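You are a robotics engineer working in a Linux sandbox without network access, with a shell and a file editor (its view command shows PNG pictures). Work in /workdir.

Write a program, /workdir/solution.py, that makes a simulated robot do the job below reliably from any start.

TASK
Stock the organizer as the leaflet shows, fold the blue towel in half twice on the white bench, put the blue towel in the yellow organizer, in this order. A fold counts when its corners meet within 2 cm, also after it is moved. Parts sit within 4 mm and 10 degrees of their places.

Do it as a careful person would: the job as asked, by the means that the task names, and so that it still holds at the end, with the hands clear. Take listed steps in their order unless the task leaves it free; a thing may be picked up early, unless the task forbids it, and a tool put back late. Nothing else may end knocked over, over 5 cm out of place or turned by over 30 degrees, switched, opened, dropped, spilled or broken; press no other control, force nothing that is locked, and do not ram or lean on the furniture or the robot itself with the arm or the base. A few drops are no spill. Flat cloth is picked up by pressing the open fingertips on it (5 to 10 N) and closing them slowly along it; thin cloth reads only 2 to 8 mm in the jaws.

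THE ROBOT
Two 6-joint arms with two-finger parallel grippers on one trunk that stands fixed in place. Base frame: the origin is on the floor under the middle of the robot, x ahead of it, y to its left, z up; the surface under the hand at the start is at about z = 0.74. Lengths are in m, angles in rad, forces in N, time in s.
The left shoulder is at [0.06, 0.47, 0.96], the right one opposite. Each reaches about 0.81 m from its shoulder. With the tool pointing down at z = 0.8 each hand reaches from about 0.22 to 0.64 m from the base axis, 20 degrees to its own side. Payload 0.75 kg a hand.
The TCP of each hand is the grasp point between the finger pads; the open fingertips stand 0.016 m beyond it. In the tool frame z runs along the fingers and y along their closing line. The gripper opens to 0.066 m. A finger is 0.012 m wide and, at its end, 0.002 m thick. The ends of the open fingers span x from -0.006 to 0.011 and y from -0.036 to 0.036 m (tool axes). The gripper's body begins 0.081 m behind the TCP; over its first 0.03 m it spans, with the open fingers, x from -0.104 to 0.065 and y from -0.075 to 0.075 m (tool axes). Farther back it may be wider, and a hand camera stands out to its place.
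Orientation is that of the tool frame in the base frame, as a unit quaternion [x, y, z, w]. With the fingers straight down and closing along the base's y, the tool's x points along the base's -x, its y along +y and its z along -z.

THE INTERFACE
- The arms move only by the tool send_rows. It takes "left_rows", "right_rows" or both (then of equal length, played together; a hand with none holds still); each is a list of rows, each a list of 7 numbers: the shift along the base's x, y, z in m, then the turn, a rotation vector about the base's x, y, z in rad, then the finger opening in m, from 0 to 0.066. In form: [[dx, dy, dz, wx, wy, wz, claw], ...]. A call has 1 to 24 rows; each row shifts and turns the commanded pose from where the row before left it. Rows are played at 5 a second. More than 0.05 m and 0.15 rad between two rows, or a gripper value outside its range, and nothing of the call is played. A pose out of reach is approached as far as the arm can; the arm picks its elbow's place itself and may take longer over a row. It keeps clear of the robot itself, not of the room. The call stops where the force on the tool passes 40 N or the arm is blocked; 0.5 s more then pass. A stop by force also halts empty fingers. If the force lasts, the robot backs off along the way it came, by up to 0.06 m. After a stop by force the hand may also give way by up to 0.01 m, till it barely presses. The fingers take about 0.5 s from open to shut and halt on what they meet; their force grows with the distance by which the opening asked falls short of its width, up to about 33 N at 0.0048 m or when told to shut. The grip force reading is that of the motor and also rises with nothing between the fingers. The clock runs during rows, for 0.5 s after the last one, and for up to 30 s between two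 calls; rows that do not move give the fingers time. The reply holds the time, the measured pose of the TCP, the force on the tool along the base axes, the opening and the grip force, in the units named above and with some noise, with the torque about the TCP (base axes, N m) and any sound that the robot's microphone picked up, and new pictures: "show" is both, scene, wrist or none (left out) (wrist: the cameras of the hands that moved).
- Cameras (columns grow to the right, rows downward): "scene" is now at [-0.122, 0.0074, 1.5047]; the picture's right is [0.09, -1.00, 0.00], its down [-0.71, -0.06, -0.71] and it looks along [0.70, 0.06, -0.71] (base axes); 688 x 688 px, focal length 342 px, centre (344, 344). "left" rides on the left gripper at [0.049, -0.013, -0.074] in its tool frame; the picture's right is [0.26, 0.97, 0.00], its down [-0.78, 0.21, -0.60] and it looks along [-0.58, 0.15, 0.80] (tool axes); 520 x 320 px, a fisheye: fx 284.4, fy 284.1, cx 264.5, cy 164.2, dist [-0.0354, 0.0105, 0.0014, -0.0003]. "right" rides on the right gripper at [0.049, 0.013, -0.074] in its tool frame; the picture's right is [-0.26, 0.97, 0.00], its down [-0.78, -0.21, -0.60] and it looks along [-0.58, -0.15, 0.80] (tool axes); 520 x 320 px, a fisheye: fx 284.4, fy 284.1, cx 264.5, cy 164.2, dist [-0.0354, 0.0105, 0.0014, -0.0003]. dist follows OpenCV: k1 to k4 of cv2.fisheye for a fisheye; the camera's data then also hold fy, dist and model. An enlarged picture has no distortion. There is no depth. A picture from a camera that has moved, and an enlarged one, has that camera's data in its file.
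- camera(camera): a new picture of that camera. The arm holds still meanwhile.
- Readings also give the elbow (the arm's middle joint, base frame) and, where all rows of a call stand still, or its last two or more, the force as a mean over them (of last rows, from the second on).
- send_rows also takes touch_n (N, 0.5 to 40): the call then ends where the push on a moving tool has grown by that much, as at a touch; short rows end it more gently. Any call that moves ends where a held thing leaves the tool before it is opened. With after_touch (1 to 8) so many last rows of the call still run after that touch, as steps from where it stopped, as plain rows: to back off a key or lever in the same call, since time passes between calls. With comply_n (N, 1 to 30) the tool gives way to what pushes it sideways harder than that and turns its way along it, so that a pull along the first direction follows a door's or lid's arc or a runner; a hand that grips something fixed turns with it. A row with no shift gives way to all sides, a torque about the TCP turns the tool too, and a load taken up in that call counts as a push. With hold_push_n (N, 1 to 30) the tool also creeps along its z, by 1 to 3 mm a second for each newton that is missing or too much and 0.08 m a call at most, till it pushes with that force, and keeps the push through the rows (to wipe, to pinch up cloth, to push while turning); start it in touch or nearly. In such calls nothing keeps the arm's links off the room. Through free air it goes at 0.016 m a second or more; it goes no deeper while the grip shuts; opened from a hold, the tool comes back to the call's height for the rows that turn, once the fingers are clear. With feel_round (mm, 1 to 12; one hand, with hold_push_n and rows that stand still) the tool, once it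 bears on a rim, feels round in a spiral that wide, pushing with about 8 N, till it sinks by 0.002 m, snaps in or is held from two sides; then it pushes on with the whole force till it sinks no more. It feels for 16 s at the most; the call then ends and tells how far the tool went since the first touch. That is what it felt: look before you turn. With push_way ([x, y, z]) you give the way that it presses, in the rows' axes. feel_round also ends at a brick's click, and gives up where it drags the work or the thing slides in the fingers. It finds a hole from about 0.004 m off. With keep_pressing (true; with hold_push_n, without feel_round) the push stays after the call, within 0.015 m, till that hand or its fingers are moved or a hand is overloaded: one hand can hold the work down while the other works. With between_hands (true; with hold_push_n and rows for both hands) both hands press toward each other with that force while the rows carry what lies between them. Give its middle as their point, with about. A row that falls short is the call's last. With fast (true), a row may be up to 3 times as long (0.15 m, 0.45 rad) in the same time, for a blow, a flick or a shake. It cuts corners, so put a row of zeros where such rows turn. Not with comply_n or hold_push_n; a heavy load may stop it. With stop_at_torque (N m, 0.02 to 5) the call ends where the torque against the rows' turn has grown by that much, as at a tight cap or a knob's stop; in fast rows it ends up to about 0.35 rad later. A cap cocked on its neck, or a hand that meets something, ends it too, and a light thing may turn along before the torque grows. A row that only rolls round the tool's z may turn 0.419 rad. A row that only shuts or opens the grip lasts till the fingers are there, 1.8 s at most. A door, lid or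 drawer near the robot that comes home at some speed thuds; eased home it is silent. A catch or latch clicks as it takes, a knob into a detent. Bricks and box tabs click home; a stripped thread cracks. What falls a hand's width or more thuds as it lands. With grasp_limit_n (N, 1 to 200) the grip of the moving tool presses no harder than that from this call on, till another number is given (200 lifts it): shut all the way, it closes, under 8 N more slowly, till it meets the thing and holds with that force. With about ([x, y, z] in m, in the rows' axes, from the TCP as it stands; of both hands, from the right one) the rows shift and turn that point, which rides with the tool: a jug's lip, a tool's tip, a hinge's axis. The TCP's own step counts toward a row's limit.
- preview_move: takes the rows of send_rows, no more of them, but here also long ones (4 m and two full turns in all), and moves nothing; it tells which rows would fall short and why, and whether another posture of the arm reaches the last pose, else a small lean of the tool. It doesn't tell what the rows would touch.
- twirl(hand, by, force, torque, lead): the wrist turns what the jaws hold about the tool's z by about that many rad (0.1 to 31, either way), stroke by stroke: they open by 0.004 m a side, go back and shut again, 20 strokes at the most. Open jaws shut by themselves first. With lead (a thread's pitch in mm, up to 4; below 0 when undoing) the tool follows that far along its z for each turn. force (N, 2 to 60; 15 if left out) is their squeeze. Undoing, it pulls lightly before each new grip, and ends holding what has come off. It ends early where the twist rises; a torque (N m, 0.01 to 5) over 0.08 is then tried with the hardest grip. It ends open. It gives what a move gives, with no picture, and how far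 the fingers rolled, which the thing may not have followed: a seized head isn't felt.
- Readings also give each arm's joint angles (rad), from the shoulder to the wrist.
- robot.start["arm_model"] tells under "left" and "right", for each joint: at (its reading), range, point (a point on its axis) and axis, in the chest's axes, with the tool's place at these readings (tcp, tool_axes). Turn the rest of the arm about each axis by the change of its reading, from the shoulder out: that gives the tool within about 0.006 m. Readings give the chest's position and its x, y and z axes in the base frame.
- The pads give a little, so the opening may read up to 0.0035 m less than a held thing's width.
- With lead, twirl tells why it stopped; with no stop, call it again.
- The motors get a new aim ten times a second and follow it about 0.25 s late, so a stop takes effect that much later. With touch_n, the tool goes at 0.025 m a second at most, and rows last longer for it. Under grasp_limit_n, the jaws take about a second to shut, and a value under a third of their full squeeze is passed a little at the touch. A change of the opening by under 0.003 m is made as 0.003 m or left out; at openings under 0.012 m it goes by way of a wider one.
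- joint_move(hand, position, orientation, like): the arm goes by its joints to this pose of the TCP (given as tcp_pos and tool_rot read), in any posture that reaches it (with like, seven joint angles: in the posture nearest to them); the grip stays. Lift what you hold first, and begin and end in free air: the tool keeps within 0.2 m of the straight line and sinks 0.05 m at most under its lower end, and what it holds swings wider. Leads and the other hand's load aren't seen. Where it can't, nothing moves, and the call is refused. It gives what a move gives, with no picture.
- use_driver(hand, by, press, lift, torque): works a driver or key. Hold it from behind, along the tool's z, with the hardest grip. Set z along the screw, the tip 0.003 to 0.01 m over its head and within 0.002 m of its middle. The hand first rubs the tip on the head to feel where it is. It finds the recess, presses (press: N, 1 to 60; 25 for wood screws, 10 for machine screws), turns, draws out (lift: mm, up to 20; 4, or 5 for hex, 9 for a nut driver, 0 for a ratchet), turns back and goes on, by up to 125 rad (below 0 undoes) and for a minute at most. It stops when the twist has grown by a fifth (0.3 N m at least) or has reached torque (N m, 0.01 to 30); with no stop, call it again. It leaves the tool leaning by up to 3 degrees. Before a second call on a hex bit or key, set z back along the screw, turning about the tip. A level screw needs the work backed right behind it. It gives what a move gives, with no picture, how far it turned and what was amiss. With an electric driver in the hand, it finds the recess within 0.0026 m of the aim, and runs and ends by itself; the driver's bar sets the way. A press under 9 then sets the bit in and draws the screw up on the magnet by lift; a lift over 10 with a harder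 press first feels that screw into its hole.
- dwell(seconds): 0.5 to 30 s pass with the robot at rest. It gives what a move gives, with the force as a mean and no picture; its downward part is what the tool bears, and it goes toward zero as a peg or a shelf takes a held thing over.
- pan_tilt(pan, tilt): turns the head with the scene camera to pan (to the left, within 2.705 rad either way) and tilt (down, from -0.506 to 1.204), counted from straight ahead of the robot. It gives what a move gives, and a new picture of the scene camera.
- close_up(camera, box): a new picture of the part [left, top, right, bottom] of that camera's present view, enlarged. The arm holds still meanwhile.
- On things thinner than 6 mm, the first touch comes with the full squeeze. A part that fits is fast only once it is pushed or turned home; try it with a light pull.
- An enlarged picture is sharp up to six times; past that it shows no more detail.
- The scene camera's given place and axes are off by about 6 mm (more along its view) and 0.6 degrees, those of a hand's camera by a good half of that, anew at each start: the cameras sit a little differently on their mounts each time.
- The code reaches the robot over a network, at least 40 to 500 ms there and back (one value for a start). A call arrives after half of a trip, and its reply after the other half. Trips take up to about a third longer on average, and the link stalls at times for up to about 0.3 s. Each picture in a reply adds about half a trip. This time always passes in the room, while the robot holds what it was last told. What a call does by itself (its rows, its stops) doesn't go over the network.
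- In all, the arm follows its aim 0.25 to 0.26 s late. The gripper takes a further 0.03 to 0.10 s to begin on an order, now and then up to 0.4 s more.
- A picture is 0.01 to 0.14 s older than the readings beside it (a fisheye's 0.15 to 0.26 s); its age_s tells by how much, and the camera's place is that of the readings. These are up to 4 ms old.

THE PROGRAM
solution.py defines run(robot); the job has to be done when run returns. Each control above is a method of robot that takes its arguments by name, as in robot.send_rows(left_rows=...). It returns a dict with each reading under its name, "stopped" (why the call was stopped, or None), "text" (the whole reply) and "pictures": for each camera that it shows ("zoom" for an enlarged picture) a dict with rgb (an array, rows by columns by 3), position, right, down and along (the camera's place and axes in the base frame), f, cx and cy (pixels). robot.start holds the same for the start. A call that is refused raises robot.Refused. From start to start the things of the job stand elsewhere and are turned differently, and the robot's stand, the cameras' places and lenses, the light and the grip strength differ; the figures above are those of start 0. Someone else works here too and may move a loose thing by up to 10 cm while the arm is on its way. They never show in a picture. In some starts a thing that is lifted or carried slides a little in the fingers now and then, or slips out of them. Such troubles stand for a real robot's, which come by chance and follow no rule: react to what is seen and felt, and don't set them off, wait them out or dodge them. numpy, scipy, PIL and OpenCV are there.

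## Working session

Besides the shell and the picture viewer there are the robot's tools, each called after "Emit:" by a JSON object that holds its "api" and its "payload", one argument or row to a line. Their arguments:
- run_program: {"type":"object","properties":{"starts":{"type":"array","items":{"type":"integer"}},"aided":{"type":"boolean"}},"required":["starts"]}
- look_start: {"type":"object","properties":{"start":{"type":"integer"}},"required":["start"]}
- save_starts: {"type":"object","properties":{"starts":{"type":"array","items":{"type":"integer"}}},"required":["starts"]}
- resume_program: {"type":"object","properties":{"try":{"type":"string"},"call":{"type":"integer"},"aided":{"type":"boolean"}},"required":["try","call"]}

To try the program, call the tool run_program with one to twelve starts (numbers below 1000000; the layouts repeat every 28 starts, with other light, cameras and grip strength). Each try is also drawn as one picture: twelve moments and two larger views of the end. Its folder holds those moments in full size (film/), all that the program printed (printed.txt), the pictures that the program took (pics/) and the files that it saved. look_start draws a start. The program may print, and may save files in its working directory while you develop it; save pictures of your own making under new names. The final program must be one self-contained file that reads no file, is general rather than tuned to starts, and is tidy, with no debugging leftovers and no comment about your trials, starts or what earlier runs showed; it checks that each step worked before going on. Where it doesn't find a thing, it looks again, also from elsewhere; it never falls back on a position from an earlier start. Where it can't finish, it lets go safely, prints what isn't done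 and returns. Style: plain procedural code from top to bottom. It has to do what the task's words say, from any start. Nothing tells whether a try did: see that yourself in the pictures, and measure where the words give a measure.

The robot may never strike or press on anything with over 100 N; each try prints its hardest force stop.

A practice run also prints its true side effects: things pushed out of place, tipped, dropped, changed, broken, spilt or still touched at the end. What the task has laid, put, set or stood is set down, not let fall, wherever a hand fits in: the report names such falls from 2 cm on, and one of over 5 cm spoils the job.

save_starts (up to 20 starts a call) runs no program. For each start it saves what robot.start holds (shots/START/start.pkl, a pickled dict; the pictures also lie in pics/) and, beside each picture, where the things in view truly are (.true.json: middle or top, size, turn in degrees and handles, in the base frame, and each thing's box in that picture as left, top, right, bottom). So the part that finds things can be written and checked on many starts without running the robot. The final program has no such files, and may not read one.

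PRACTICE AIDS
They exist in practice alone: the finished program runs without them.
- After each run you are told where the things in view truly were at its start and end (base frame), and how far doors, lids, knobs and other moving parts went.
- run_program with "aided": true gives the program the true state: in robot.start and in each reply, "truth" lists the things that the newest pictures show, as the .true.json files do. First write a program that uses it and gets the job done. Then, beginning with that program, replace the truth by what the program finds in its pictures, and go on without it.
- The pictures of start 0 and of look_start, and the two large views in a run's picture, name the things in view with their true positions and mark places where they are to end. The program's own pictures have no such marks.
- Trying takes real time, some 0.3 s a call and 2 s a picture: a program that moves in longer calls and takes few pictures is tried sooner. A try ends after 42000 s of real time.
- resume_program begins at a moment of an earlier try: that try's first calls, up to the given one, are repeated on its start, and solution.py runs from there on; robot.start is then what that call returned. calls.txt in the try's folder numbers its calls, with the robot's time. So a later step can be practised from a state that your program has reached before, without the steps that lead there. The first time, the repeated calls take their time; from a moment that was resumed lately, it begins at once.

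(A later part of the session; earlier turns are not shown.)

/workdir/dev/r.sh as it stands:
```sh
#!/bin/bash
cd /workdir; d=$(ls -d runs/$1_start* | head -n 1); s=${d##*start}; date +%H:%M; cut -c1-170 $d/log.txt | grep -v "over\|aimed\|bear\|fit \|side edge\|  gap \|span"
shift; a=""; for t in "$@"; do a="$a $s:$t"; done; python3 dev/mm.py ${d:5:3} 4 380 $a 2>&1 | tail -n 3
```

```bash
cd /workdir; dev/r.sh 112 hang_s low_s landed_s F2c; sed -n 1,330p dev/p5_towel.py
```

```text
00:35
267 VARIANT low=0.01
269    hang [407, 184, 772, 362, 183, 778, 385, 178, 767, 393, 181, 765] [] 1-0[-45,-1,6] 0-2[22,6,5] 1-2[-23,5,11] 0-3[14,3,7] 1-3[-31,2,13] 2-3[-8,-3,2]
279    low [240, 188, 693, 221, 178, 686, 232, 179, 685, 237, 184, 684] [0.0036, 0.0039] 0-1[19,10,7] 0-2[8,9,8] 1-2[-11,-1,1] 0-3[3,4,9] 1-3[-16,-6,2] 2-3[-5,-5,1]
281   pitches [12, -261, -965] [-28, 580, -814] [420, 156, 749] [419, 30, 750]
281    landed [312, 194, 741, 295, 182, 744, 295, 183, 743, 298, 190, 741] [] 1-0[-17,-12,3] 2-0[-17,-11,2] 3-0[-14,-4,0] 1-2[0,-1,1] 1-3[-3,-8,3] 2-3[-3,-7,2]
288 TOP 0 F2 0.27 [312, 193, 741, 293, 181, 745, 294, 182, 743, 297, 189, 741]
288 F2 MAX 22 1-0[-19,-12,4] 2-0[-18,-11,2] 3-0[-15,-4,0] 1-2[-1,-1,2] 1-3[-4,-8,4] 2-3[-3,-7,2] (array([0.3692, 0.1016]), 0.1779790222644806, 0.15740066766738892, np.flo


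# ---------------------------------------------------------------- seeing the towel

CLOTH = BENCH + 0.002
SIDES = np.array([0.297, 0.333])
# Where the towel is, where grips on it have failed, and toward which heading its corners lie while it is folded.
TOWEL = {'middle': np.array([0.5, 0.3]), 'missed': [], 'loose': None}


def is_blue(rgb):
    colour = cv2.GaussianBlur(rgb.astype(np.float32), (0, 0), 0.7)
    return (colour[..., 2] > 1.25 * colour[..., 0] + 4) & (colour[..., 2] > 1.05 * colour[..., 1])


def area_of(outline):
    return cross(outline, np.roll(outline, -1, 0)).sum() / 2


def centre_of(outline):
    ahead = np.roll(outline, -1, 0)
    return cross(outline, ahead) @ (outline + ahead) / (6 * area_of(outline))


def towel_outline(camera):
    """The outline of the towel on the bench, counterclockwise in steps of 2 mm."""
    grid = level_grid((0.55, 0.2), 0.68, 0.001, CLOTH)[260:-300]
    blue = is_blue(sample(camera, grid)) & (grid[..., :2] @ TOP['inward'][1] > TOP['edges'][1])
    blue = cv2.morphologyEx(blue.astype(np.uint8), cv2.MORPH_CLOSE, np.ones((3, 3)))
    contours = cv2.findContours(blue, cv2.RETR_EXTERNAL, cv2.CHAIN_APPROX_NONE)[0]
    contour = max(contours, key=cv2.contourArea, default=None)
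    if contour is None or cv2.contourArea(contour) < 4000:
        return None
    points = grid[contour[:, 0, 1], contour[:, 0, 0], :2]
    points = (np.roll(points, 1, 0) + points + np.roll(points, -1, 0)) / 3
    if area_of(points) < 0:
        points = points[::-1]
    along = np.r_[0, np.cumsum(norm(np.diff(points, axis=0)))]
    return np.column_stack([np.interp(np.arange(0, along[-1], 0.002), along, points[:, k]) for k in (0, 1)])


def outline_corners(outline):
    """The points of the outline that can be taken between the fingers, with how much each is like a true corner."""
    ahead, behind = np.roll(outline, -14, 0) - outline, np.roll(outline, 14, 0) - outline
    angles = np.arctan2(cross(ahead, behind), (ahead * behind).sum(1)) % (2 * np.pi)
    found = []
    for index in np.argsort(angles):
        if angles[index] > 2.45:
            break
        if any(norm(outline[index] - other['point']) < 0.04 for other in found):
            continue
        straight = []
        for way in (1, -1):
            side = outline[(index + way * np.arange(2, 160)) % len(outline)]
            lengths = [n for n in range(8, 158, 6) if np.abs(cross(side[:n] - side[0], unit(side[n] - side[0]))).max() < 0.004]
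            straight.append(0.002 * max(lengths, default=4))
        square = np.exp(-((angles[index] - np.pi / 2) / 0.6) ** 2)
        found.append({'point': outline[index], 'inward': unit(unit(ahead[index]) + unit(behind[index])),
                      'angle': angles[index], 'straight': straight,
                      'quality': square * (0.4 + 0.3 * sum(min(length / 0.15, 1) for length in straight))})
    return found


def edge_length(pair):
    return norm(pair['left']['point'] - pair['right']['point'])


def frame_of(pair):
    """The ways along the edge between two corners, from right to left, and away from the robot."""
    along = unit(pair['left']['point'] - pair['right']['point'])
    return along, np.array([along[1], -along[0]])


def box_of(outline):
    """The smallest box round an outline: its middle, its long and short side and the long one's heading."""
    middle, (a, b), angle = cv2.minAreaRect(outline.astype(np.float32))
    return np.array(middle), max(a, b), min(a, b), np.radians(angle) + np.pi / 2 * (b > a)


def fit_sides(outline):
    """Where the outline's four sides meet, counterclockwise from near right, how much of each corner is missing, and how crooked the sides are."""
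    middle, _, _, angle = box_of(outline)
    turn = rot_z(wrap(4 * angle) / 4)[:2, :2]
    local = (outline - middle) @ turn
    room, lines, crooked = np.abs(local).max(0) - np.abs(local), [], 0
    for axis, sign in ((0, -1), (1, -1), (0, 1), (1, 1)):
        points = local[(sign * local[:, axis] > 0) & (room[:, axis] < 0.06) & (room[:, 1 - axis] > 0.035)]
        if len(points) < 20:
            return None, np.full(4, np.inf), np.inf
        slope, offset = np.polyfit(points[:, 1 - axis], points[:, axis], 1)
        crooked = max(crooked, np.abs(points[:, axis] - slope * points[:, 1 - axis] - offset).max())
        lines.append(np.r_[np.roll([1, -slope], axis), -offset])
    meets = np.cross(lines, np.roll(lines, -1, 0))
    corners = middle + meets[:, :2] / meets[:, 2:] @ turn.T
    return corners, cKDTree(outline).query(corners)[0], crooked


def side_lengths(corners):
    """The lengths of the near, right, far and left side."""
    return norm(corners - np.roll(corners, 1, 0))


def look_at_towel(robot):
    """The towel's outline in the scene camera's view."""
    stand_aside(robot)
    middle = at(TOWEL['middle'], CLOTH)
    for half in (0.25, 0.36, 0.6, 0.3):
        camera = scene_zoom(robot, middle, half)
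        outline = towel_outline(camera)
        if outline is not None:
            middle = at(centre_of(outline), CLOTH)
            pixels = project(camera, np.column_stack([outline, np.full(len(outline), CLOTH)]))
            if pixels.min() > 4 and (pixels.max(0) < np.subtract(camera['rgb'].shape[1::-1], 5)).all():
                TOWEL['middle'] = middle[:2]
                TOWEL['camera'] = camera  #dev
                learn_offset(outline)  #dev
                return outline
    raise GiveUp('the towel is not to be seen')


def corner_in(camera, corner, within=0.025):
    """Where a camera shows this corner, or None."""
    grid = level_grid(corner['point'], within + 0.007, 0.0005, CLOTH)
    blue = cv2.morphologyEx(is_blue(sample(camera, grid)).astype(np.uint8), cv2.MORPH_OPEN, np.ones((3, 3)))
    shifts = grid[blue > 0, :2] - corner['point']
    if len(shifts) < 200:
        return None
    depth = shifts @ corner['inward'] + 0.3 * np.abs(cross(shifts, corner['inward']))
    shift = shifts[depth < depth.min() + 0.001].mean(0)
    return corner['point'] + shift if norm(shift) < within else None


def edge_in(camera, point, front, level=CLOTH):
    """How far beyond a point a camera shows the towel's edge that faces this heading. Or None."""
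    steps = np.stack(np.meshgrid(np.arange(0.025, -0.025, -0.0005), np.arange(-0.025, 0.025, 0.001)), -1)
    blue = is_blue(sample(camera, on_organizer(steps, level, np.r_[point, front])))
    rows = blue.any(1) & ~blue[:, 0]
    return np.percentile(steps[0, np.argmax(blue[rows], 1), 0], 70) if rows.sum() > 15 else None


# ---------------------------------------------------------------- handling cloth

BODY_RIMS = np.array([np.add(middle, np.multiply(half, (x, y, 1))) for middle, half in BODY for x in (-1, 1)
                      for y in np.linspace(-1, 1, int(half[1] / 0.012) + 1)])


def leaning(hand, point, axes, toward, angles, tip=None):
    """The poses with the fingertips at a point that lean further by these angles toward a heading, and which of them are possible."""
    axes = rot_z(toward) @ rot_y(-angles) @ rot_z(-toward) @ axes
    positions = point - np.einsum('nij,nj->ni', axes, low_tip(axes) if tip is None else tip + 0 * axes[:, 0])
    fine = reaches(hand, positions, axes) & reaches(hand, positions - 0.008 * UP, axes)
    return positions, axes, fine & (sunk(TOP['heights'], BODY_RIMS, positions, axes) < -0.006)


def reaching(hand, point, yaw, lean=0, pitch=0, toward=None, most=1.2, tip=None):
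    """The pose with the fingertips at a point that leans so much, or more or less toward a heading as the reach asks for. Or None."""
    toward = bearing(point - SHOULDER[hand]) if toward is None else toward
    more = np.arange(-max(lean, 0), most, 0.02)
    positions, axes, fine = leaning(hand, point, rot_y(pitch) @ tool(yaw, lean), toward, more, tip)
    best = np.argmin(np.abs(more) + 25 * strain(hand, positions, axes) + 10 * ~fine)
    return (positions[best], axes[best]) if fine.any() else None


def level_tips(hand, point, yaw, lean=0, most=0.8):
    """As reaching, with both fingertips at the same height."""
    outward = heading(yaw) @ (point - SHOULDER[hand])[:2] > 0
    return reaching(hand, point, yaw, lean, 0, yaw if outward else yaw + np.pi, most - lean if outward else min(most, 0.5))


def effort(hand, pose):
    return np.arccos(min(-pose[1][2, 2], 1)) + 15 * strain(hand, *pose)


def rolled(pose, yaw, angle):
    """The pose turned about its fingertips so that the finger to the left of the heading yaw stands higher."""
    axes = rot(angle * at(heading(yaw), 0)) @ pose[1]
    return pose[0] + (pose[1] - axes) @ low_tip(axes), axes


def tips(hand):
    return point_of(hand, ARM[hand]['tip'])


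def holds_cloth(hand):
    return 'tip' in ARM[hand] and ARM[hand]['width'] > 0.0008


def follow_on(robot, paths, **options):
    """Follows the paths to their ends, also where the joints' friction is read as a force and stops the call."""
    count, done = max(map(len, paths.values())), 0
    paths = {hand: [tcp(hand)] + path + path[-1:] * (count - len(path)) for hand, path in paths.items()}
    for _ in range(3):
        reply = follow(robot, {hand: path[done + 1:] for hand, path in paths.items()}, **options)
        if not reply['stopped']:
            break
        done = min(np.argmin(sum(norm([pose[0] for pose in path] - tcp(hand)[0]) for hand, path in paths.items())), count - 1)
    return reply


def hover(robot, grips, show='wrist'):
    """Brings each hand's open fingertips over the pose of its grip. Returns the hands' cameras."""
    paths = {}
    for hand, grip in grips.items():
        (position, axes), path = grip['pose'], [tcp(hand)]
        if norm((path[0][0] - position)[:2]) > 0.05:
            path += line(hand, path[-1], (at(position, 0.89) - 0.03 * axes[:, 2] * [1, 1, 0], axes), 0.048)
        paths[hand] = path[1:] + line(hand, path[-1], (position + 0.035 * UP, axes), 0.048)
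        ARM[hand]['grip'] = grip['opening']
    if not show:
        return follow_on(robot, paths)
    pictures = follow_on(robot, {hand: path + path[-1:] * 3 for hand, path in paths.items()}, show=show)['pictures']
    return {hand: hand_camera(pictures[hand], hand, ARM[hand]['read'], ARM[hand]['error']) if hand in pictures
            else hand_view(robot, hand) for hand in grips}


def press_down(robot, grips, within=None):
    """Sets the fingertips down from just over their poses, making up for where the joints' friction leaves them."""
    poses = {hand: grip['pose'] for hand, grip in grips.items()}
    follow(robot, {hand: line(hand, tcp(hand), (position + (0.005 if within else 0.01) * UP, axes), 0.02) for hand, (position, axes) in poses.items()})
    for hand, (position, axes) in poses.items() if within else ():
        log('    over', mm(tcp(hand)[0] - position))
        aim(robot, hand, low_tip(axes), position + axes @ low_tip(axes), within)
        log('    aimed', mm(tcp(hand)[0] + tcp(hand)[1] @ low_tip(axes) - position - axes @ low_tip(axes)))
    depths = {hand: np.interp(norm(tcp(hand)[0] - SHOULDER[hand]), [0.35, 0.55], [0.004, 0.007]) for hand in grips}
    if within:
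        follow(robot, {hand: [(at(tcp(hand)[0], position[2] - depths[hand] / 2), tcp(hand)[1])] for hand, (position, _) in poses.items()})
    else:
        follow(robot, {hand: line(hand, tcp(hand), (position - at(0.5 * (tcp(hand)[0] - position), depths[hand]), axes), 0.007)
                       for hand, (position, axes) in poses.items()})
    for hand, grip in grips.items():
        ARM[hand].update(tip=low_tip(grip['pose'][1]), yaw=grip['yaw'], lean=grip.get('lean', 0), pitch=0, inner=grip.get('inner', 0))
    log('    down', *[(mm(tips(hand) - p - a @ low_tip(a)), mm(turn_between(a, tcp(hand)[1]))) for hand, (p, a) in poses.items()])


def bear_down(robot, grips, push):
    """Builds up the push under the fingertips and makes up for how the soft arms bend under it, so that both fingers bear alike."""
    for turns, ahead in enumerate((push, 0, 0, 0, 0)):
        commands, slants = {}, []
        for hand, grip in grips.items():
            (position, axes), outward = tcp(hand), at(unit((tcp(hand)[0] - SHOULDER[hand])[:2]), 0)
            slants.append(axes[2, 1] - grip['pose'][1][2, 1])
            turn = 0.002 * ahead * np.cross(UP, outward) + 1.3 * slants[-1] * np.cross(UP, axes[:, 1])
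            commands[hand] = [(-0.0008 * share * ahead * outward, rot(share * turn) @ DOWN) for share in (0, 0.3, 0.6, 1, 1)]
        log('    bear', *[(mm(tips(hand) - grip['pose'][0] - grip['pose'][1] @ ARM[hand]['tip']), mm(slant), int(ARM[hand]['force'][2])) for slant, (hand, grip) in zip(slants, grips.items())])
        if turns > 1 and np.abs(slants).max() < 0.004:
            break
        send(robot, commands, {hand: [ARM[hand]['grip']] * 4 for hand in grips}, hold_push_n=push, push_way=[0, 0, -1])


def rub(robot, goals, push, step=0.007):
    """Moves each hand's fingers slowly to an opening while their tips press and drift by a shift."""
    start = {hand: ARM[hand]['grip'] for hand in goals}
    shares = np.linspace(0, 1, int(max(abs(opening - start[hand]) for hand, (opening, _) in goals.items()) / step) + 2)
    for _ in range(3):
        shares = np.r_[shares[0], shares[0], shares, 1]
        reply = send(robot, {hand: [(share * at(drift, 0), DOWN) for share in shares] for hand, (_, drift) in goals.items()},
                     {hand: start[hand] + (opening - start[hand]) * shares[1:] for hand, (opening, _) in goals.items()},
                     hold_push_n=push, push_way=[0, 0, -1])
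        if not reply['stopped']:
            break
        done = min((ARM[hand]['width'] - start[hand]) / (opening - start[hand]) for hand, (opening, _) in goals.items())
        shares = np.unique(np.r_[shares[shares > done], 1])
    for hand, (opening, _) in goals.items():
        ARM[hand]['slack'][1], ARM[hand]['grip'] = 1, opening
    log('    rubbed', *[(mm(tips(hand)), ARM[hand]['width']) for hand in goals])


def raise_tips(robot, hands, height):
    follow_on(robot, {hand: line(hand, tcp(hand), (tcp(hand)[0] + (BENCH + height - tips(hand)[2]) * UP, tcp(hand)[1]), 0.012)
                      for hand in hands})


def leave_cloth(robot, hands):
    """Raises the hands, which open wide once they are off the cloth."""
    level = max(tips(hand)[2] for hand in hands) - BENCH
    if min(ARM[hand]['grip'] for hand in hands) < 0.045:
        raise_tips(robot, hands, level + 0.012)
        send(robot, {hand: [ARM[hand]['read']] * 2 for hand in hands}, {hand: [0.05] for hand in hands})
    raise_tips(robot, hands, level + 0.05)
    for hand in hands:
        del ARM[hand]['tip']


def let_go(robot, hands, opening=0.03):
    send(robot, {hand: [ARM[hand]['read']] * 3 for hand in hands}, {hand: [0.012, opening] for hand in hands})
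    leave_cloth(robot, hands)


def close_on_cloth(robot, grips, push=7, step=0.007):
    """Presses the open fingertips down and closes them slowly. Tells whether all of them hold cloth, and else lets go."""
    press_down(robot, grips)
    rub(robot, {hand: (0, grip['drift']) for hand, grip in grips.items()}, push, step)
    raise_tips(robot, grips, 0.014)
    log('    closed', *[(hand, ARM[hand]['width'], nearest_true(tips(hand))) for hand in grips])
    if all(map(holds_cloth, grips)):
        return True
    let_go(robot, list(grips))
    return False


def gather(robot, grips, push):
    """Pinches up a ridge midway between each hand's fingertips. Shut in one go, they take a lower layer too."""
    press_down(robot, grips, 0.001)
    bear_down(robot, grips, push)
    for _ in range(3):
        t0 = TRUTH['time']  #dev
        reply = send(robot, {hand: [ARM[hand]['read']] * 2 for hand in grips}, {hand: [0] for hand in grips})
        log('    shut %.1f' % (TRUTH['time'] - t0), *[(mm(tips(hand) - grip['pose'][0] - grip['pose'][1] @ ARM[hand]['tip']), ARM[hand]['width'], int(ARM[hand]['force'][2])) for hand, grip in grips.items()])
        if not reply['stopped']:
            break
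    for hand in grips:
        ARM[hand]['slack'][1], ARM[hand]['grip'] = 1, 0
    raise_tips(robot, grips, 0.008)


def gather_twofold(robot, grips):
    """Pinches up both layers, first at the open side, where the lower one may stay behind. Tells whether it has them."""
    for _ in range(2):
        gather(robot, {'left': grips['left']}, PAR['push2'])
        peek(robot, 'seed', ['left', 'right'], at_=tips('left') - [0, 0.06, 0], half=0.2); log('   ', gathers(), ARM['left']['width'])
        if ARM['left']['width'] > 0.0029:
            gather(robot, {'right': grips['right']}, PAR['pr'])
            return holds_cloth('right')
        send(robot, {'left': [ARM['left']['read']] * 8}, {'left': [0, 0, 0, 0.01, 0.023, 0.037, 0.05]}, hold_push_n=8, push_way=[0, 0, -1])
        ARM['left']['slack'][1] = 1
        raise_tips(robot, ['left'], 0.03)
        peek(robot, 'undone', at_=tips('left') - [0, 0.06, 0], half=0.2); log('  undone', gathers())
    return False
```

View /workdir/view/a.png

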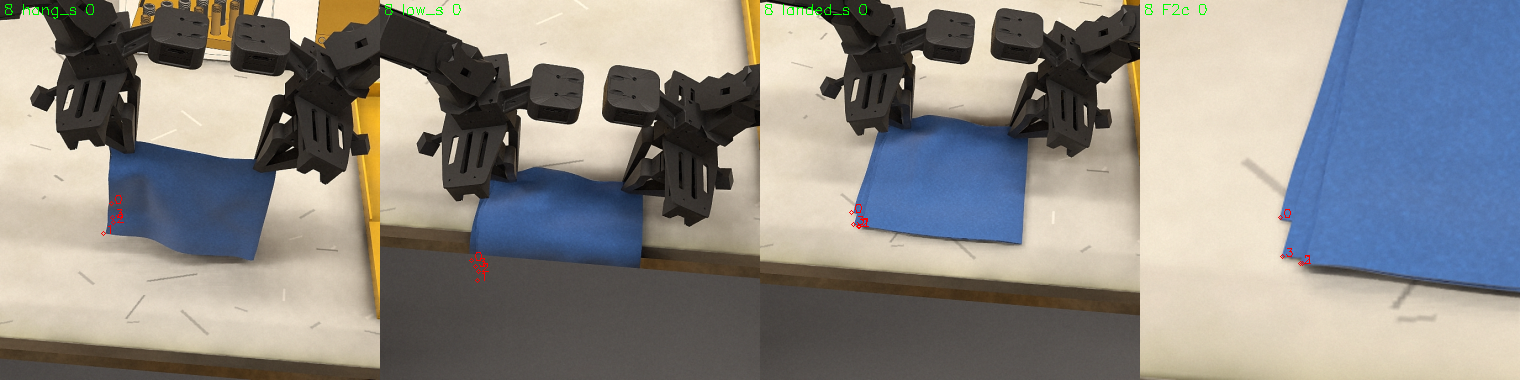

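```bash
cd /workdir; echo '["pitch=(0.45,0)"]' > dev/queue.json; sed -n 330,743p dev/p5_towel.py
```

```text
def grip_yaw(hand, corner, turn, across=False):
    """The yaw for taking a corner that is then turned by so much, closing along its middle line or across it. Or None."""
    point, options = at(corner['point'] + (0.024 if across else 0.008) * corner['inward'], CLOTH), []
    outward = bearing(point - SHOULDER[hand])
    for skew in (0, 0.25, -0.25) + (0.5, -0.5) * across:
        for half in (0, np.pi):
            yaw = outward + wrap(bearing(corner['inward']) + np.pi / 2 * (not across) + skew + half - outward)
            pose = level_tips(hand, point, yaw, most=0.8 if across else 0.5)
            twist = max(abs(yaw - outward), abs(yaw + turn - outward))
            if pose is not None and twist < 2.6:
                options.append((effort(hand, pose) + abs(skew) + 0.1 * twist, yaw))
    return min(options, default=(0, None))[1]


def can_take(hand, corner, turn):
    free = room_at(corner['point']) > 0.01 and organizer_gap(corner['point']) > 0.035
    return ((free or beyond_tray(corner['point'] + 0.03 * corner['inward']) < -0.025)
            and any(grip_yaw(hand, corner, turn, across) is not None for across in (False, True)))


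def nip(robot, hand, corner, turn):
    """Takes a corner by its tip, with one finger on the cloth and the other pressed on the bench just outside it."""
    corner, yaw = dict(corner), grip_yaw(hand, corner, turn)
    if yaw is None:
        return False
    side = np.sign(heading(yaw + np.pi / 2) @ corner['inward'])
    for bite in (0.026, 0.03):
        middle = bite * corner['inward'] - (bite + 0.01) / 2 * side * heading(yaw + np.pi / 2)
        pose = level_tips(hand, at(corner['point'] + middle, CLOTH), yaw, most=0.56)
        grip = {'pose': pose, 'yaw': yaw, 'opening': bite + 0.01, 'drift': (0, 0)}
        seen = None if pose is None else corner_in(hover(robot, {hand: grip})[hand], corner)
        if seen is None:
            log('   nip: not seen', hand, pose is None)
            break
        log('   nip', hand, 'seen', mm(seen - corner['point']), 'effort %.2f' % effort(hand, pose), nearest_true(at(seen, CLOTH)))
        grip['pose'] = rolled((pose[0] + at(seen - corner['point'], 0), pose[1]), yaw, 0.05 * side)
        grip['inner'] = side
        if close_on_cloth(robot, {hand: grip}, step=0.013):
            return True
        corner['point'] = seen
    return False


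def pinch(robot, hand, corner, turn, inset=0.026, opening=OPEN):
    """Takes a corner with a finger on either side of it."""
    yaw = grip_yaw(hand, corner, turn, across=True)
    pose = None if yaw is None else level_tips(hand, at(corner['point'] + inset * corner['inward'], CLOTH), yaw)
    if pose is None:
        return False
    log('   pinch', hand, 'effort %.2f' % effort(hand, pose), nearest_true(at(corner['point'], CLOTH)))
    grip = {'pose': pose, 'yaw': yaw, 'opening': opening, 'drift': (0, 0)}
    seen = corner_in(hover(robot, {hand: grip})[hand], corner)
    if seen is not None:
        grip['pose'] = pose[0] + at(seen - corner['point'], 0), pose[1]
    return close_on_cloth(robot, {hand: grip}, step=0.01)


def take_corner(robot, hand, corner, turn):
    if nip(robot, hand, corner, turn) or pinch(robot, hand, corner, turn) or pinch(robot, hand, corner, turn, 0.036):
        return True
    TOWEL['missed'].append(corner['point'])
    return False


def take_top_corner(robot, hand, corner, turn):
    """Takes only the uppermost layer at a corner, if it can."""
    return pinch(robot, hand, corner, turn, 0.03, 0.04) or take_corner(robot, hand, corner, turn)


def cloth_path(hand, points):
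    """The poses that bring the holding fingertips to these points (x, y, z, yaw, lean, pitch), as far as they reach."""
    path = [tcp(hand)]
    for point in np.array(points):
        pose = reaching(hand, point[:3], *point[3:], tip=ARM[hand]['tip'])
        if pose is None: log('    OUT OF REACH', hand, point)  #dev
        path.append(pose or path[-1])
    return path[1:]


def lead_cloth(robot, ways, step=0.03):
    """Leads the held cloth through each hand's points (x, y, z, yaw and maybe lean and pitch). Tells whether all of them still hold it."""
    starts = {hand: [*tips(hand), ARM[hand]['yaw'], ARM[hand]['lean'], ARM[hand]['pitch']] for hand in ways}
    ways = {hand: np.array([starts[hand]] + [[*point, *starts[hand][len(point):]] for point in way]) for hand, way in ways.items()}
    lengths = np.max([norm(np.diff(way, axis=0) * [1, 1, 1, 0.2, 0.2, 0.2]) for way in ways.values()], axis=0)
    along = np.r_[0, np.cumsum(lengths + 1e-6)]
    shares, paths = np.linspace(0, along[-1], int(along[-1] / step) + 2)[1:], {}
    for hand, way in ways.items():
        paths[hand] = cloth_path(hand, np.column_stack([np.interp(shares, along, column) for column in way.T]))
        ARM[hand]['yaw'], ARM[hand]['lean'], ARM[hand]['pitch'] = way[-1, 3:]
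    follow_on(robot, paths)
    return all(map(holds_cloth, ways))


def smooth_out(robot, hands):
    """Sets the held corners down where they are and lets go, stroking those that are held by their tips outward."""
    for _ in range(2):
        if max(abs(tips(hand)[2] - CLOTH - 0.004) for hand in hands) > 0.003:
            lead_cloth(robot, {hand: [[*tips(hand)[:2], CLOTH + 0.004, ARM[hand]['yaw']]] for hand in hands}, 0.012)
    send(robot, {hand: [ARM[hand]['read']] * 2 for hand in hands}, {hand: [0.012 if ARM[hand]['inner'] else 0.05] for hand in hands})
    ends = {hand: tips(hand)[:2] - 0.019 * ARM[hand]['inner'] * heading(ARM[hand]['yaw'] + np.pi / 2) for hand in hands if ARM[hand]['inner']}
    if ends:
        lead_cloth(robot, {hand: [[*end, CLOTH + z, ARM[hand]['yaw']] for z in (0.003, -0.003)] for hand, end in ends.items()}, 0.007)
    leave_cloth(robot, hands)


def shove(robot, point, end, turn, level=CLOTH):
    """Presses the open fingertips on the towel and slides and turns it with them. Tells whether a hand reaches."""
    shares = np.linspace(0, 1, int(max(norm(end - point) / 0.02, abs(turn) / 0.1)) + 2)

    def path(hand, yaw, shares):
        return [level_tips(hand, at(point + share * (end - point), level), yaw + share * turn) for share in shares]

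    options = []
    for hand in ARM:
        for yaw in bearing((point + end) / 2 - SHOULDER[hand][:2]) - turn / 2 + np.linspace(-1.2, 1.2, 9):
            poses = path(hand, yaw, np.linspace(0, 1, 7))
            if all(pose is not None for pose in poses):
                options.append((max(effort(hand, pose) for pose in poses), hand, yaw))
    if not options:
        return False
    _, hand, yaw = min(options)
    poses = [pose for pose in path(hand, yaw, shares) if pose is not None]
    grips = {hand: {'pose': (poses[0][0] + 0.002 * UP, poses[0][1]), 'yaw': yaw, 'opening': OPEN}}
    hover(robot, grips)
    press_down(robot, grips)
    lower = min(tips(hand)[2] - level - 0.002, 0.01) * UP
    follow(robot, {hand: [(position + lower, axes) for position, axes in poses[:1] + poses]}, hold_push_n=14, push_way=[0, 0, -1])
    log('   shoved', hand, mm(tcp(hand)[0] - poses[-1][0]), mm(turn_between(poses[-1][1], tcp(hand)[1])), ARM[hand]['force'])
    leave_cloth(robot, [hand])
    TOWEL['middle'] = end
    return True


def hands_gap(left, right):
    points = gripper_points(0.03)[::3]
    return cKDTree(left[0] + points @ left[1].T).query(right[0] + points @ right[1].T)[0].min()


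def wheel(robot, middle, axis, half, place, turn):
    """Presses a hand on each end of the towel, so far from its middle along the heading axis,
    and slides and turns it with both, keeping it taut. Tells whether they reach."""
    def path(hand, yaw, count):
        return [reaching(hand, at(middle + share * (place - middle) + SIDE[hand] * (half + min(0.03 * share, 0.007)) * heading(axis + share * turn),
                                  CLOTH), yaw + share * turn, most=0.9) for share in np.linspace(0, 1, count)]

    options = {hand: [(yaw, path(hand, yaw, 6)) for yaw in axis + np.arange(-4, 4) * np.pi / 4] for hand in ARM}
    options = {hand: [(yaw, poses) for yaw, poses in found if None not in poses and abs(yaw_of(hand, poses[-1]) - yaw_of(hand, poses[0]) - turn) < 1]
               for hand, found in options.items()}
    choices = [(min(min(map(hands_gap, left, right)), 0.06) - 0.01 * max(effort('left', pose) for pose in left)
                - 0.01 * max(effort('right', pose) for pose in right) - 0.002 * (abs(yaw_of('left', left[0])) + abs(yaw_of('right', right[0]) - 1)), a, b)
               for a, left in options['left'] for b, right in options['right'] if min(map(hands_gap, left, right)) > 0.025]
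    if not choices:
        return False
    yaws = dict(zip(ARM, max(choices)[1:]))
    paths = {hand: path(hand, yaw, int(max(norm(place - middle) / 0.02, abs(turn) / 0.1)) + 4) for hand, yaw in yaws.items()}
    log('   wheel', max(choices), axis, turn)
    grips = {hand: {'pose': (poses[0][0] + 0.002 * UP, poses[0][1]), 'yaw': yaws[hand], 'opening': 0} for hand, poses in paths.items()}
    hover(robot, grips, None)
    press_down(robot, grips)
    follow(robot, {hand: [(position + min(tips(hand)[2] - CLOTH - 0.002, 0.01) * UP, axes) for position, axes in poses[:1] * 2 + poses]
                   for hand, poses in paths.items()}, hold_push_n=8, push_way=[0, 0, -1])
    log('   wheeled', *[(mm(tcp(hand)[0] - paths[hand][-1][0]), ARM[hand]['force']) for hand in ARM])
    leave_cloth(robot, list(ARM))
    TOWEL['middle'] = place
    return True


# ---------------------------------------------------------------- pulling the towel open

def room_at(points):
    """How far points are inside the free part of the bench."""
    return np.min([bench_margin(points), organizer_gap(points), leaflet_gap(points)], axis=0)


def within_reach(hand, points):
    return (0.2 < norm(points - SHOULDER[hand][:2])) & (norm(points - SHOULDER[hand][:2]) < 0.655)


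def worth_trying(outline):
    """The outline's corners other than the ends of a fold, those counting less where a grip has failed."""
    return [dict(corner, quality=corner['quality'] * 0.2 ** sum(norm(corner['point'] - point) < 0.03 for point in TOWEL['missed']))
            for corner in outline_corners(outline) if TOWEL['loose'] is None or corner['inward'] @ heading(TOWEL['loose']) < -0.4]


def trail(body, way, lengths):
    """A flat thing is dragged by a point, its middle lying at body from there. Returns its turn and its travel."""
    arm = 1.2 * norm(body)
    before = wrap(bearing(-body) - way)
    after = 2 * np.arctan(np.tan(before / 2) * np.exp(-lengths / arm))
    return after - before, lengths + arm * np.log(np.cos(before / 2) ** 2 / np.cos(after / 2) ** 2)


def possible_drags(hand, hull, centre, corner):
    """For each drag by this corner that the room allows: its end, the towel's turn and the towel's travel."""
    point, lengths, drags = corner['point'], np.arange(0.04, 0.5, 0.025), []
    least = min(room_at(hull).min() - 0.02, 0.0)
    for way in bearing(point - centre) + np.radians(np.arange(-90, 91, 10)):
        turns, travels = trail(centre - point, way, lengths)
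        ends = point + lengths[:, None] * heading(way)
        hulls = ends[:, None] + (hull - point) @ np.swapaxes(rot_z(turns), 1, 2)[:, :2, :2]
        fine = (room_at(hulls).min(1) > least) & (room_at(ends) > 0.035) & within_reach(hand, ends) & (organizer_gap(ends) > 0.055)
        for k in range(np.argmin(np.r_[fine, False])):
            drags.append({'hand': hand, 'corner': corner, 'end': ends[k], 'turn': turns[k], 'travel': travels[k],
                          'way': way, 'hull': hulls[k], 'body': centre - point})
    return drags


def carried(drag, points):
    return drag['end'] + (points - drag['corner']['point']) @ rot_z(drag['turn'])[:2, :2].T


def plan_drag(outline, history):
    """The drag that pulls out the most cloth or brings a corner to the right hand, also counting the next one. Or None."""
    hull = cv2.approxPolyDP(cv2.convexHull(outline.astype(np.float32)), 0.006, True)[:, 0].astype(float)
    centre, corners = centre_of(outline), worth_trying(outline)
    for corner in corners:
        out = unit(corner['point'] - centre)
        corner['short'] = max(norm(SIDES) - np.ptp(hull @ out), 0)
        corner['fresh'] = 1 / (1 + 3 * sum(weight * max(out @ way, 0) ** 4 for way, weight in history))

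    def gain(drag):
        corner, right = drag['corner'], SHOULDER['right'][:2]
        spread = min(drag['travel'], 1.6 * corner['short'] + 0.02, 0.28)
        handed = ramp(norm(drag['end'] - right), 0.68, 0.6) - ramp(norm(corner['point'] - right), 0.68, 0.6)
        return corner['quality'] * corner['fresh'] * (spread + 0.25 * max(handed, 0)) * (1 - 0.25 * abs(drag['turn']))

    best = (0, None)
    for corner in corners:
        hand = next((hand for hand in ARM if can_take(hand, corner, 0)), None)
        drags = sorted(possible_drags(hand, hull, centre, corner) if hand else [], key=lambda drag: -gain(drag))
        for drag in drags[:6] + drags[6::12]:
            later = [0]
            for other in corners:
                moved = dict(other, point=carried(drag, other['point']))
                if other is not corner and other['quality'] > 0.25 and within_reach('left', moved['point']) and room_at(moved['point']) > 0.01:
                    later += map(gain, possible_drags('left', drag['hull'], carried(drag, centre), moved))
            score = gain(drag) + 0.3 * max(later) + 0.1 * min(room_at(drag['hull']).min(), 0)
            if score > best[0]:
                best = (score, drag)
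    return best[1]


def drag_towel(robot, drag):
    hand, corner = drag['hand'], drag['corner']
    if not take_corner(robot, hand, corner, drag['turn']):
        return False
    start, way = tips(hand)[:2], []
    length = norm(drag['end'] - start)
    for gone in np.linspace(0, length, 8)[1:]:
        way.append([*(start + gone * unit(drag['end'] - start)), CLOTH + min(0.014, 0.004 + 0.2 * (length - gone)),
                    ARM[hand]['yaw'] + trail(drag['body'], drag['way'], gone)[0]])
    lead_cloth(robot, {hand: way})
    smooth_out(robot, [hand])
    TOWEL['middle'] = carried(drag, corner['point'] + drag['body'])
    return True


def fold_corner():
    """Where the towel's near right corner is to lie for folding."""
    x = max(TOP['edges'][0] + 0.04, 0.3)
    return np.array([x, max(organizer_corners()[:, 1].max() + 0.04, np.interp(x, [0.3, 0.4], [0.01, -0.04]))])


def hang_out(robot, hand):
    """Lifts the towel by the one hand that holds it till it hangs free, and draws it out on the bench."""
    (x, y), start, yaw = fold_corner(), tips(hand)[:2], wrap(ARM[hand]['yaw'])
    first, last = ((x + 0.1, y + 0.05), (x + 0.12, y + 0.42)) if hand == 'left' else ((x + 0.06, y + 0.08), (x + 0.16, y + 0.06))
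    first, last, ARM[hand]['yaw'] = np.array(first), np.array(last), yaw
    end = -0.5 * SIDE[hand] + np.clip(yaw + 0.5 * SIDE[hand], -1.2, 1.2)
    ARM[hand]['lean'], TOWEL['loose'] = 0, None
    lead_cloth(robot, {hand: [[*start, max(tips(hand)[2], BENCH + 0.12), yaw], [start[0], max(start[1], first[1] - 0.1), BENCH + 0.35, end],
                              [*first, BENCH + 0.45, end]]}, 0.04)
    robot.dwell(seconds=1)
    lead_cloth(robot, {hand: [[*(first + share * (last - first)), BENCH + z, end]
                              for share, z in ((0.12, 0.39), (0.45, 0.24), (0.85, 0.08), (1, 0.02))]})
    smooth_out(robot, [hand])
    TOWEL['middle'] = (first + last) / 2


def shake_out(robot, outline):
    """Hangs a tangled towel from one point, which leaves a true corner lying free at its other end."""
    corners = sorted(worth_trying(outline), key=lambda corner: -corner['quality'])
    for hand, corner in [(hand, corner) for hand in ARM for corner in corners if corner['quality'] > 0.15 and can_take(hand, corner, 0)][:1]:
        if take_top_corner(robot, hand, corner, 0):
            return hang_out(robot, hand)
    inside = outline[::10] + 0.03 * unit(centre_of(outline) - outline[::10])
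    for hand in ARM:
        for point in inside[np.argsort(-room_at(inside))]:
            yaw = bearing(point - SHOULDER[hand][:2])
            pose = level_tips(hand, at(point, CLOTH + 0.003), yaw)
            if (pose is not None and (room_at(point) > 0.02 or beyond_tray(point) < -0.04)
                    and all(norm(point - missed) > 0.03 for missed in TOWEL['missed'])):
                grips = {hand: {'pose': pose, 'yaw': yaw, 'opening': OPEN, 'drift': (0, 0)}}
                hover(robot, grips)
                TOWEL['missed'].append(point)
                return close_on_cloth(robot, grips, step=0.013) and hang_out(robot, hand)
    raise GiveUp('the towel lies out of reach')


def turn_for(pair):
    return wrap(np.pi / 2 - bearing(pair['left']['point'] - pair['right']['point']))


def best_pair(outline):
    """The two corners, one for each hand, that most likely are the ends of one edge. Returns that likelihood too."""
    corners, best = worth_trying(outline), (0, None)
    for pair in ({'right': right, 'left': left} for right in corners for left in corners if left is not right):
        edge, turn = bearing(pair['left']['point'] - pair['right']['point']), turn_for(pair)
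        angles = np.array([wrap(edge - bearing(pair['right']['inward'])), wrap(bearing(pair['left']['inward']) - edge - np.pi)])
        square = np.exp(-np.sum(((angles * np.sign(angles.sum()) - np.pi / 4) / 0.55) ** 2))
        score = (np.sqrt(pair['left']['quality'] * pair['right']['quality']) * (0.25 + 0.75 * square) * (1 - 0.1 * abs(turn))
                 * ramp(edge_length(pair), 0.18, 0.27) * ramp(edge_length(pair), 0.36, 0.34)
                 * np.prod([ramp(norm(pair[hand]['point'] - SHOULDER[hand][:2]), 0.95, 0.58) for hand in ARM]))
        if score > best[0] and abs(turn) < 1.9 and all(can_take(hand, pair[hand], turn) for hand in ARM):
            best = (score, pair)
    return best


def lead_edge(robot, stations, width, y, step=0.03):
    """Carries the edge held by both hands through stations (x, z over the bench), square to the robot, so wide and about y."""
    edge = tips('left') - tips('right')
    start = np.r_[(tips('left') + tips('right')) / 2, norm(edge), wrap(bearing(edge) - np.pi / 2)]
    goals = np.array([[x, y, BENCH + z, width, 0] for x, z in stations])
    states = np.vstack([np.linspace(start, goals[0], 7)[1:], goals[1:]])
    return lead_cloth(robot, {hand: [[*(state[:2] + SIDE[hand] * state[3] / 2 * heading(state[4] + np.pi / 2)), state[2],
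                                      ARM[hand]['yaw'] + state[4] - start[4]] for state in states] for hand in ARM}, step)


def near_edge(y):
    return (TOP['edges'][0] - TOP['inward'][0, 1] * y) / TOP['inward'][0, 0]


def lay_over_edge(robot, hang, width, y, end):
    """Lowers the end of what hangs so long from the hands in front of the bench, and draws it over the edge onto the bench
    till the hands are at the end. So it comes to lie smooth, with nothing tucked under."""
    edge, rest = near_edge(y), hang - 0.06
    x = max(edge - 0.055, 0.215)
    lead_edge(robot, [(x + 0.04, hang + 0.005), (x - 0.005, hang + 0.005)], width, y)
    note(robot.dwell(seconds=0.6))
    lead_edge(robot, [(x, rest)], width, y, 0.02)
    peek(robot, 'gap', at_=np.array([x + 0.03, y, BENCH + hang / 2]), half=0.22)
    return lead_edge(robot, [(edge + 0.25 * rest, 0.82 * rest), (edge + 0.68 * rest, 0.45 * rest + 0.01), (min(edge + rest, end - 0.04), 0.035),
                             (end - 0.025, 0.016), (end, 0.01)], width, y, 0.025)


def drop_out(robot):
    """Lays the towel down after a hand has lost it."""
    for hand in ARM:
        if 'tip' in ARM[hand] and not holds_cloth(hand):
            let_go(robot, [hand])
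    for hand in ARM:
        if 'tip' in ARM[hand]:
            stand_aside(robot)
            hang_out(robot, hand)


def span():
    return norm(tips('left') - tips('right'))


def draw_taut(robot):
    """Parts the hands till the edge between them holds them back."""
    def part(step):
        before = span()
        lead_cloth(robot, {'left': [[*(tips('left') + [0, step, 0]), ARM['left']['yaw']]]}, 0.008)
        log('     part', mm(span()), mm(span() - before), ARM['left']['force'])
        return span() - before

    while span() < 0.315 and part(0.015) > 0.009:
        pass
    part(-0.008)


def corner_again(robot, corner):
    """The corner as it lies now that the towel may have been shifted."""
    outline = towel_outline(scene_zoom(robot, at(corner['point'], CLOTH), 0.25))
    alike = [other for other in (outline_corners(outline) if outline is not None else [])
             if other['inward'] @ corner['inward'] > 0.7 and norm(other['point'] - corner['point']) < 0.07]
    return min(alike, key=lambda other: norm(other['point'] - corner['point']), default=corner)


def spread_towel(robot, pair, take):
    """Hangs the towel from two corners and lays it on the bench with them far from the robot. Tells whether it took hold."""
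    if not take(robot, 'right', pair['right'], turn_for(pair)):
        return False
    if not take(robot, 'left', corner_again(robot, pair['left']), turn_for(pair)):
        smooth_out(robot, ['right'])
        return False
    (near, right), width, TOWEL['loose'] = fold_corner(), np.clip(span() - 0.01, 0.2, 0.29), None
    log('   spread', mm(edge_length(pair)), mm(span()), [ARM[hand]['width'] for hand in ARM])
    if (lead_cloth(robot, {hand: [[*tips(hand)[:2], BENCH + 0.08, ARM[hand]['yaw']]] for hand in ARM})
            and lead_edge(robot, [(near, 0.33)], width, right + 0.012 + width / 2, 0.04)):
        draw_taut(robot)
    if not all(map(holds_cloth, ARM)):
        drop_out(robot)
        return True
    width, length = span(), SIDES[int(span() < 0.302)]
    y = right + 0.012 + width / 2
    end = min(near_edge(y) + length + 0.012, 0.045 + np.sqrt(0.73 ** 2 - (right + 0.482) ** 2))
    lay_over_edge(robot, length - 0.01, width, y, end)
    peek(robot, 'laid', at_=np.array([end - 0.15, y, CLOTH]), half=0.24)
    for hand in ARM:
        ARM[hand]['inner'] = abs(ARM[hand]['inner']) * np.sign(heading(ARM[hand]['yaw'] + np.pi / 2) @ [-1, -SIDE[hand]])
    smooth_out(robot, list(ARM))
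    TOWEL['middle'] = np.array([end - length / 2, y])
    return True


def pull_in(robot, outline):
    """Draws a towel that hangs over the bench's near edge farther onto it. Tells whether there was room."""
    middle, way = centre_of(outline), min(room_at(outline[outline[:, 0] > outline[:, 0].mean()] + [0.07, 0]).min() + 0.06, 0.07)
    point = middle + [0.25 * np.ptp(outline[:, 0]), 0]
    return way > 0.02 and any(shove(robot, place, place + [way, 0], 0) for place in (point, middle))
```

Emit:
{"api": "resume_program", "payload": {
  "try": "108_start8",
  "call": 129,
  "aided": true
}}

```text
start 8: the program ran to its end; ended at 290 s after 17 calls; force stops 0; side effects: none; picture: runs/113_start8/film.png
truly, at the start (base frame, m): yellow organizer middle [0.463, 0.069, 0.755], turned -90.0 degrees; brass pipe nipple middle [0.351, -0.344, 0.759], turned -5.0 degrees; brass pipe nipple middle [0.392, -0.268, 0.765], turned 15.0 degrees; brass pipe nipple middle [0.575, -0.324, 0.772], turned -14.0 degrees; brass pipe nipple middle [0.585, -0.185, 0.778], turned -59.0 degrees; brass pipe nipple middle [0.66, -0.266, 0.784], turned -92.0 degrees; brass pipe nipple middle [0.402, -0.135, 0.791], turned -70.0 degrees; black pipe nipple middle [0.542, -0.383, 0.759], turned -26.0 degrees; black pipe nipple middle [0.44, -0.207, 0.765], turned 59.0 degrees; black pipe nipple middle [0.319, -0.215, 0.772], turned -148.0 degrees; black pipe nipple middle [0.31, -0.29, 0.778], turned -125.0 degrees; black pipe nipple middle [0.387, -0.215, 0.784], turned 111.0 degrees; black pipe nipple middle [0.578, -0.233, 0.791], turned -139.0 degrees; blue towel middle [0.55, 0.379, 0.755], its own corners [[0.518, 0.353, 0.741], [0.513, 0.286, 0.771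], [0.61, 0.261, 0.741], [0.599, 0.508, 0.741]], 34% lying open; white bench top [0.595, 0.215, 0.74], turned -90.0 degrees; yellow organizer top [0.518, 0.069, 0.744], turned -90.0 degrees
truly, at the end (base frame, m): yellow organizer middle [0.474, -0.232, 0.755], turned -86.0 degrees; brass pipe nipple middle [0.358, -0.379, 0.759], turned 7.0 degrees; brass pipe nipple middle [0.406, -0.376, 0.765], turned 30.0 degrees; brass pipe nipple middle [0.569, -0.381, 0.772], turned -38.0 degrees; brass pipe nipple middle [0.66, -0.266, 0.784], turned -92.0 degrees; brass pipe nipple middle [0.426, -0.374, 0.791], turned -74.0 degrees; black pipe nipple middle [0.542, -0.383, 0.759], turned -26.0 degrees; black pipe nipple middle [0.452, -0.375, 0.765], turned 56.0 degrees; black pipe nipple middle [0.334, -0.384, 0.772], turned -142.0 degrees; black pipe nipple middle [0.3, -0.318, 0.778], turned -147.0 degrees; black pipe nipple middle [0.382, -0.38, 0.784], turned 98.0 degrees; black pipe nipple middle [0.586, -0.365, 0.791], turned 179.0 degrees; blue towel middle [0.352, 0.098, 0.744], its own corners [[0.29, 0.182, 0.741], [0.284, 0.176, 0.745], [0.282, 0.176, 0.743], [0.284, 0.18, 0.741]], 27% lying open; hose cap middle [0.31, -0.68, 0.748], turned -90.0 degrees; hose cap middle [0.4, -0.675, 0.748], turned -90.0 degrees; hose cap middle [0.275, -0.75, 0.748], turned -90.0 degrees
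```

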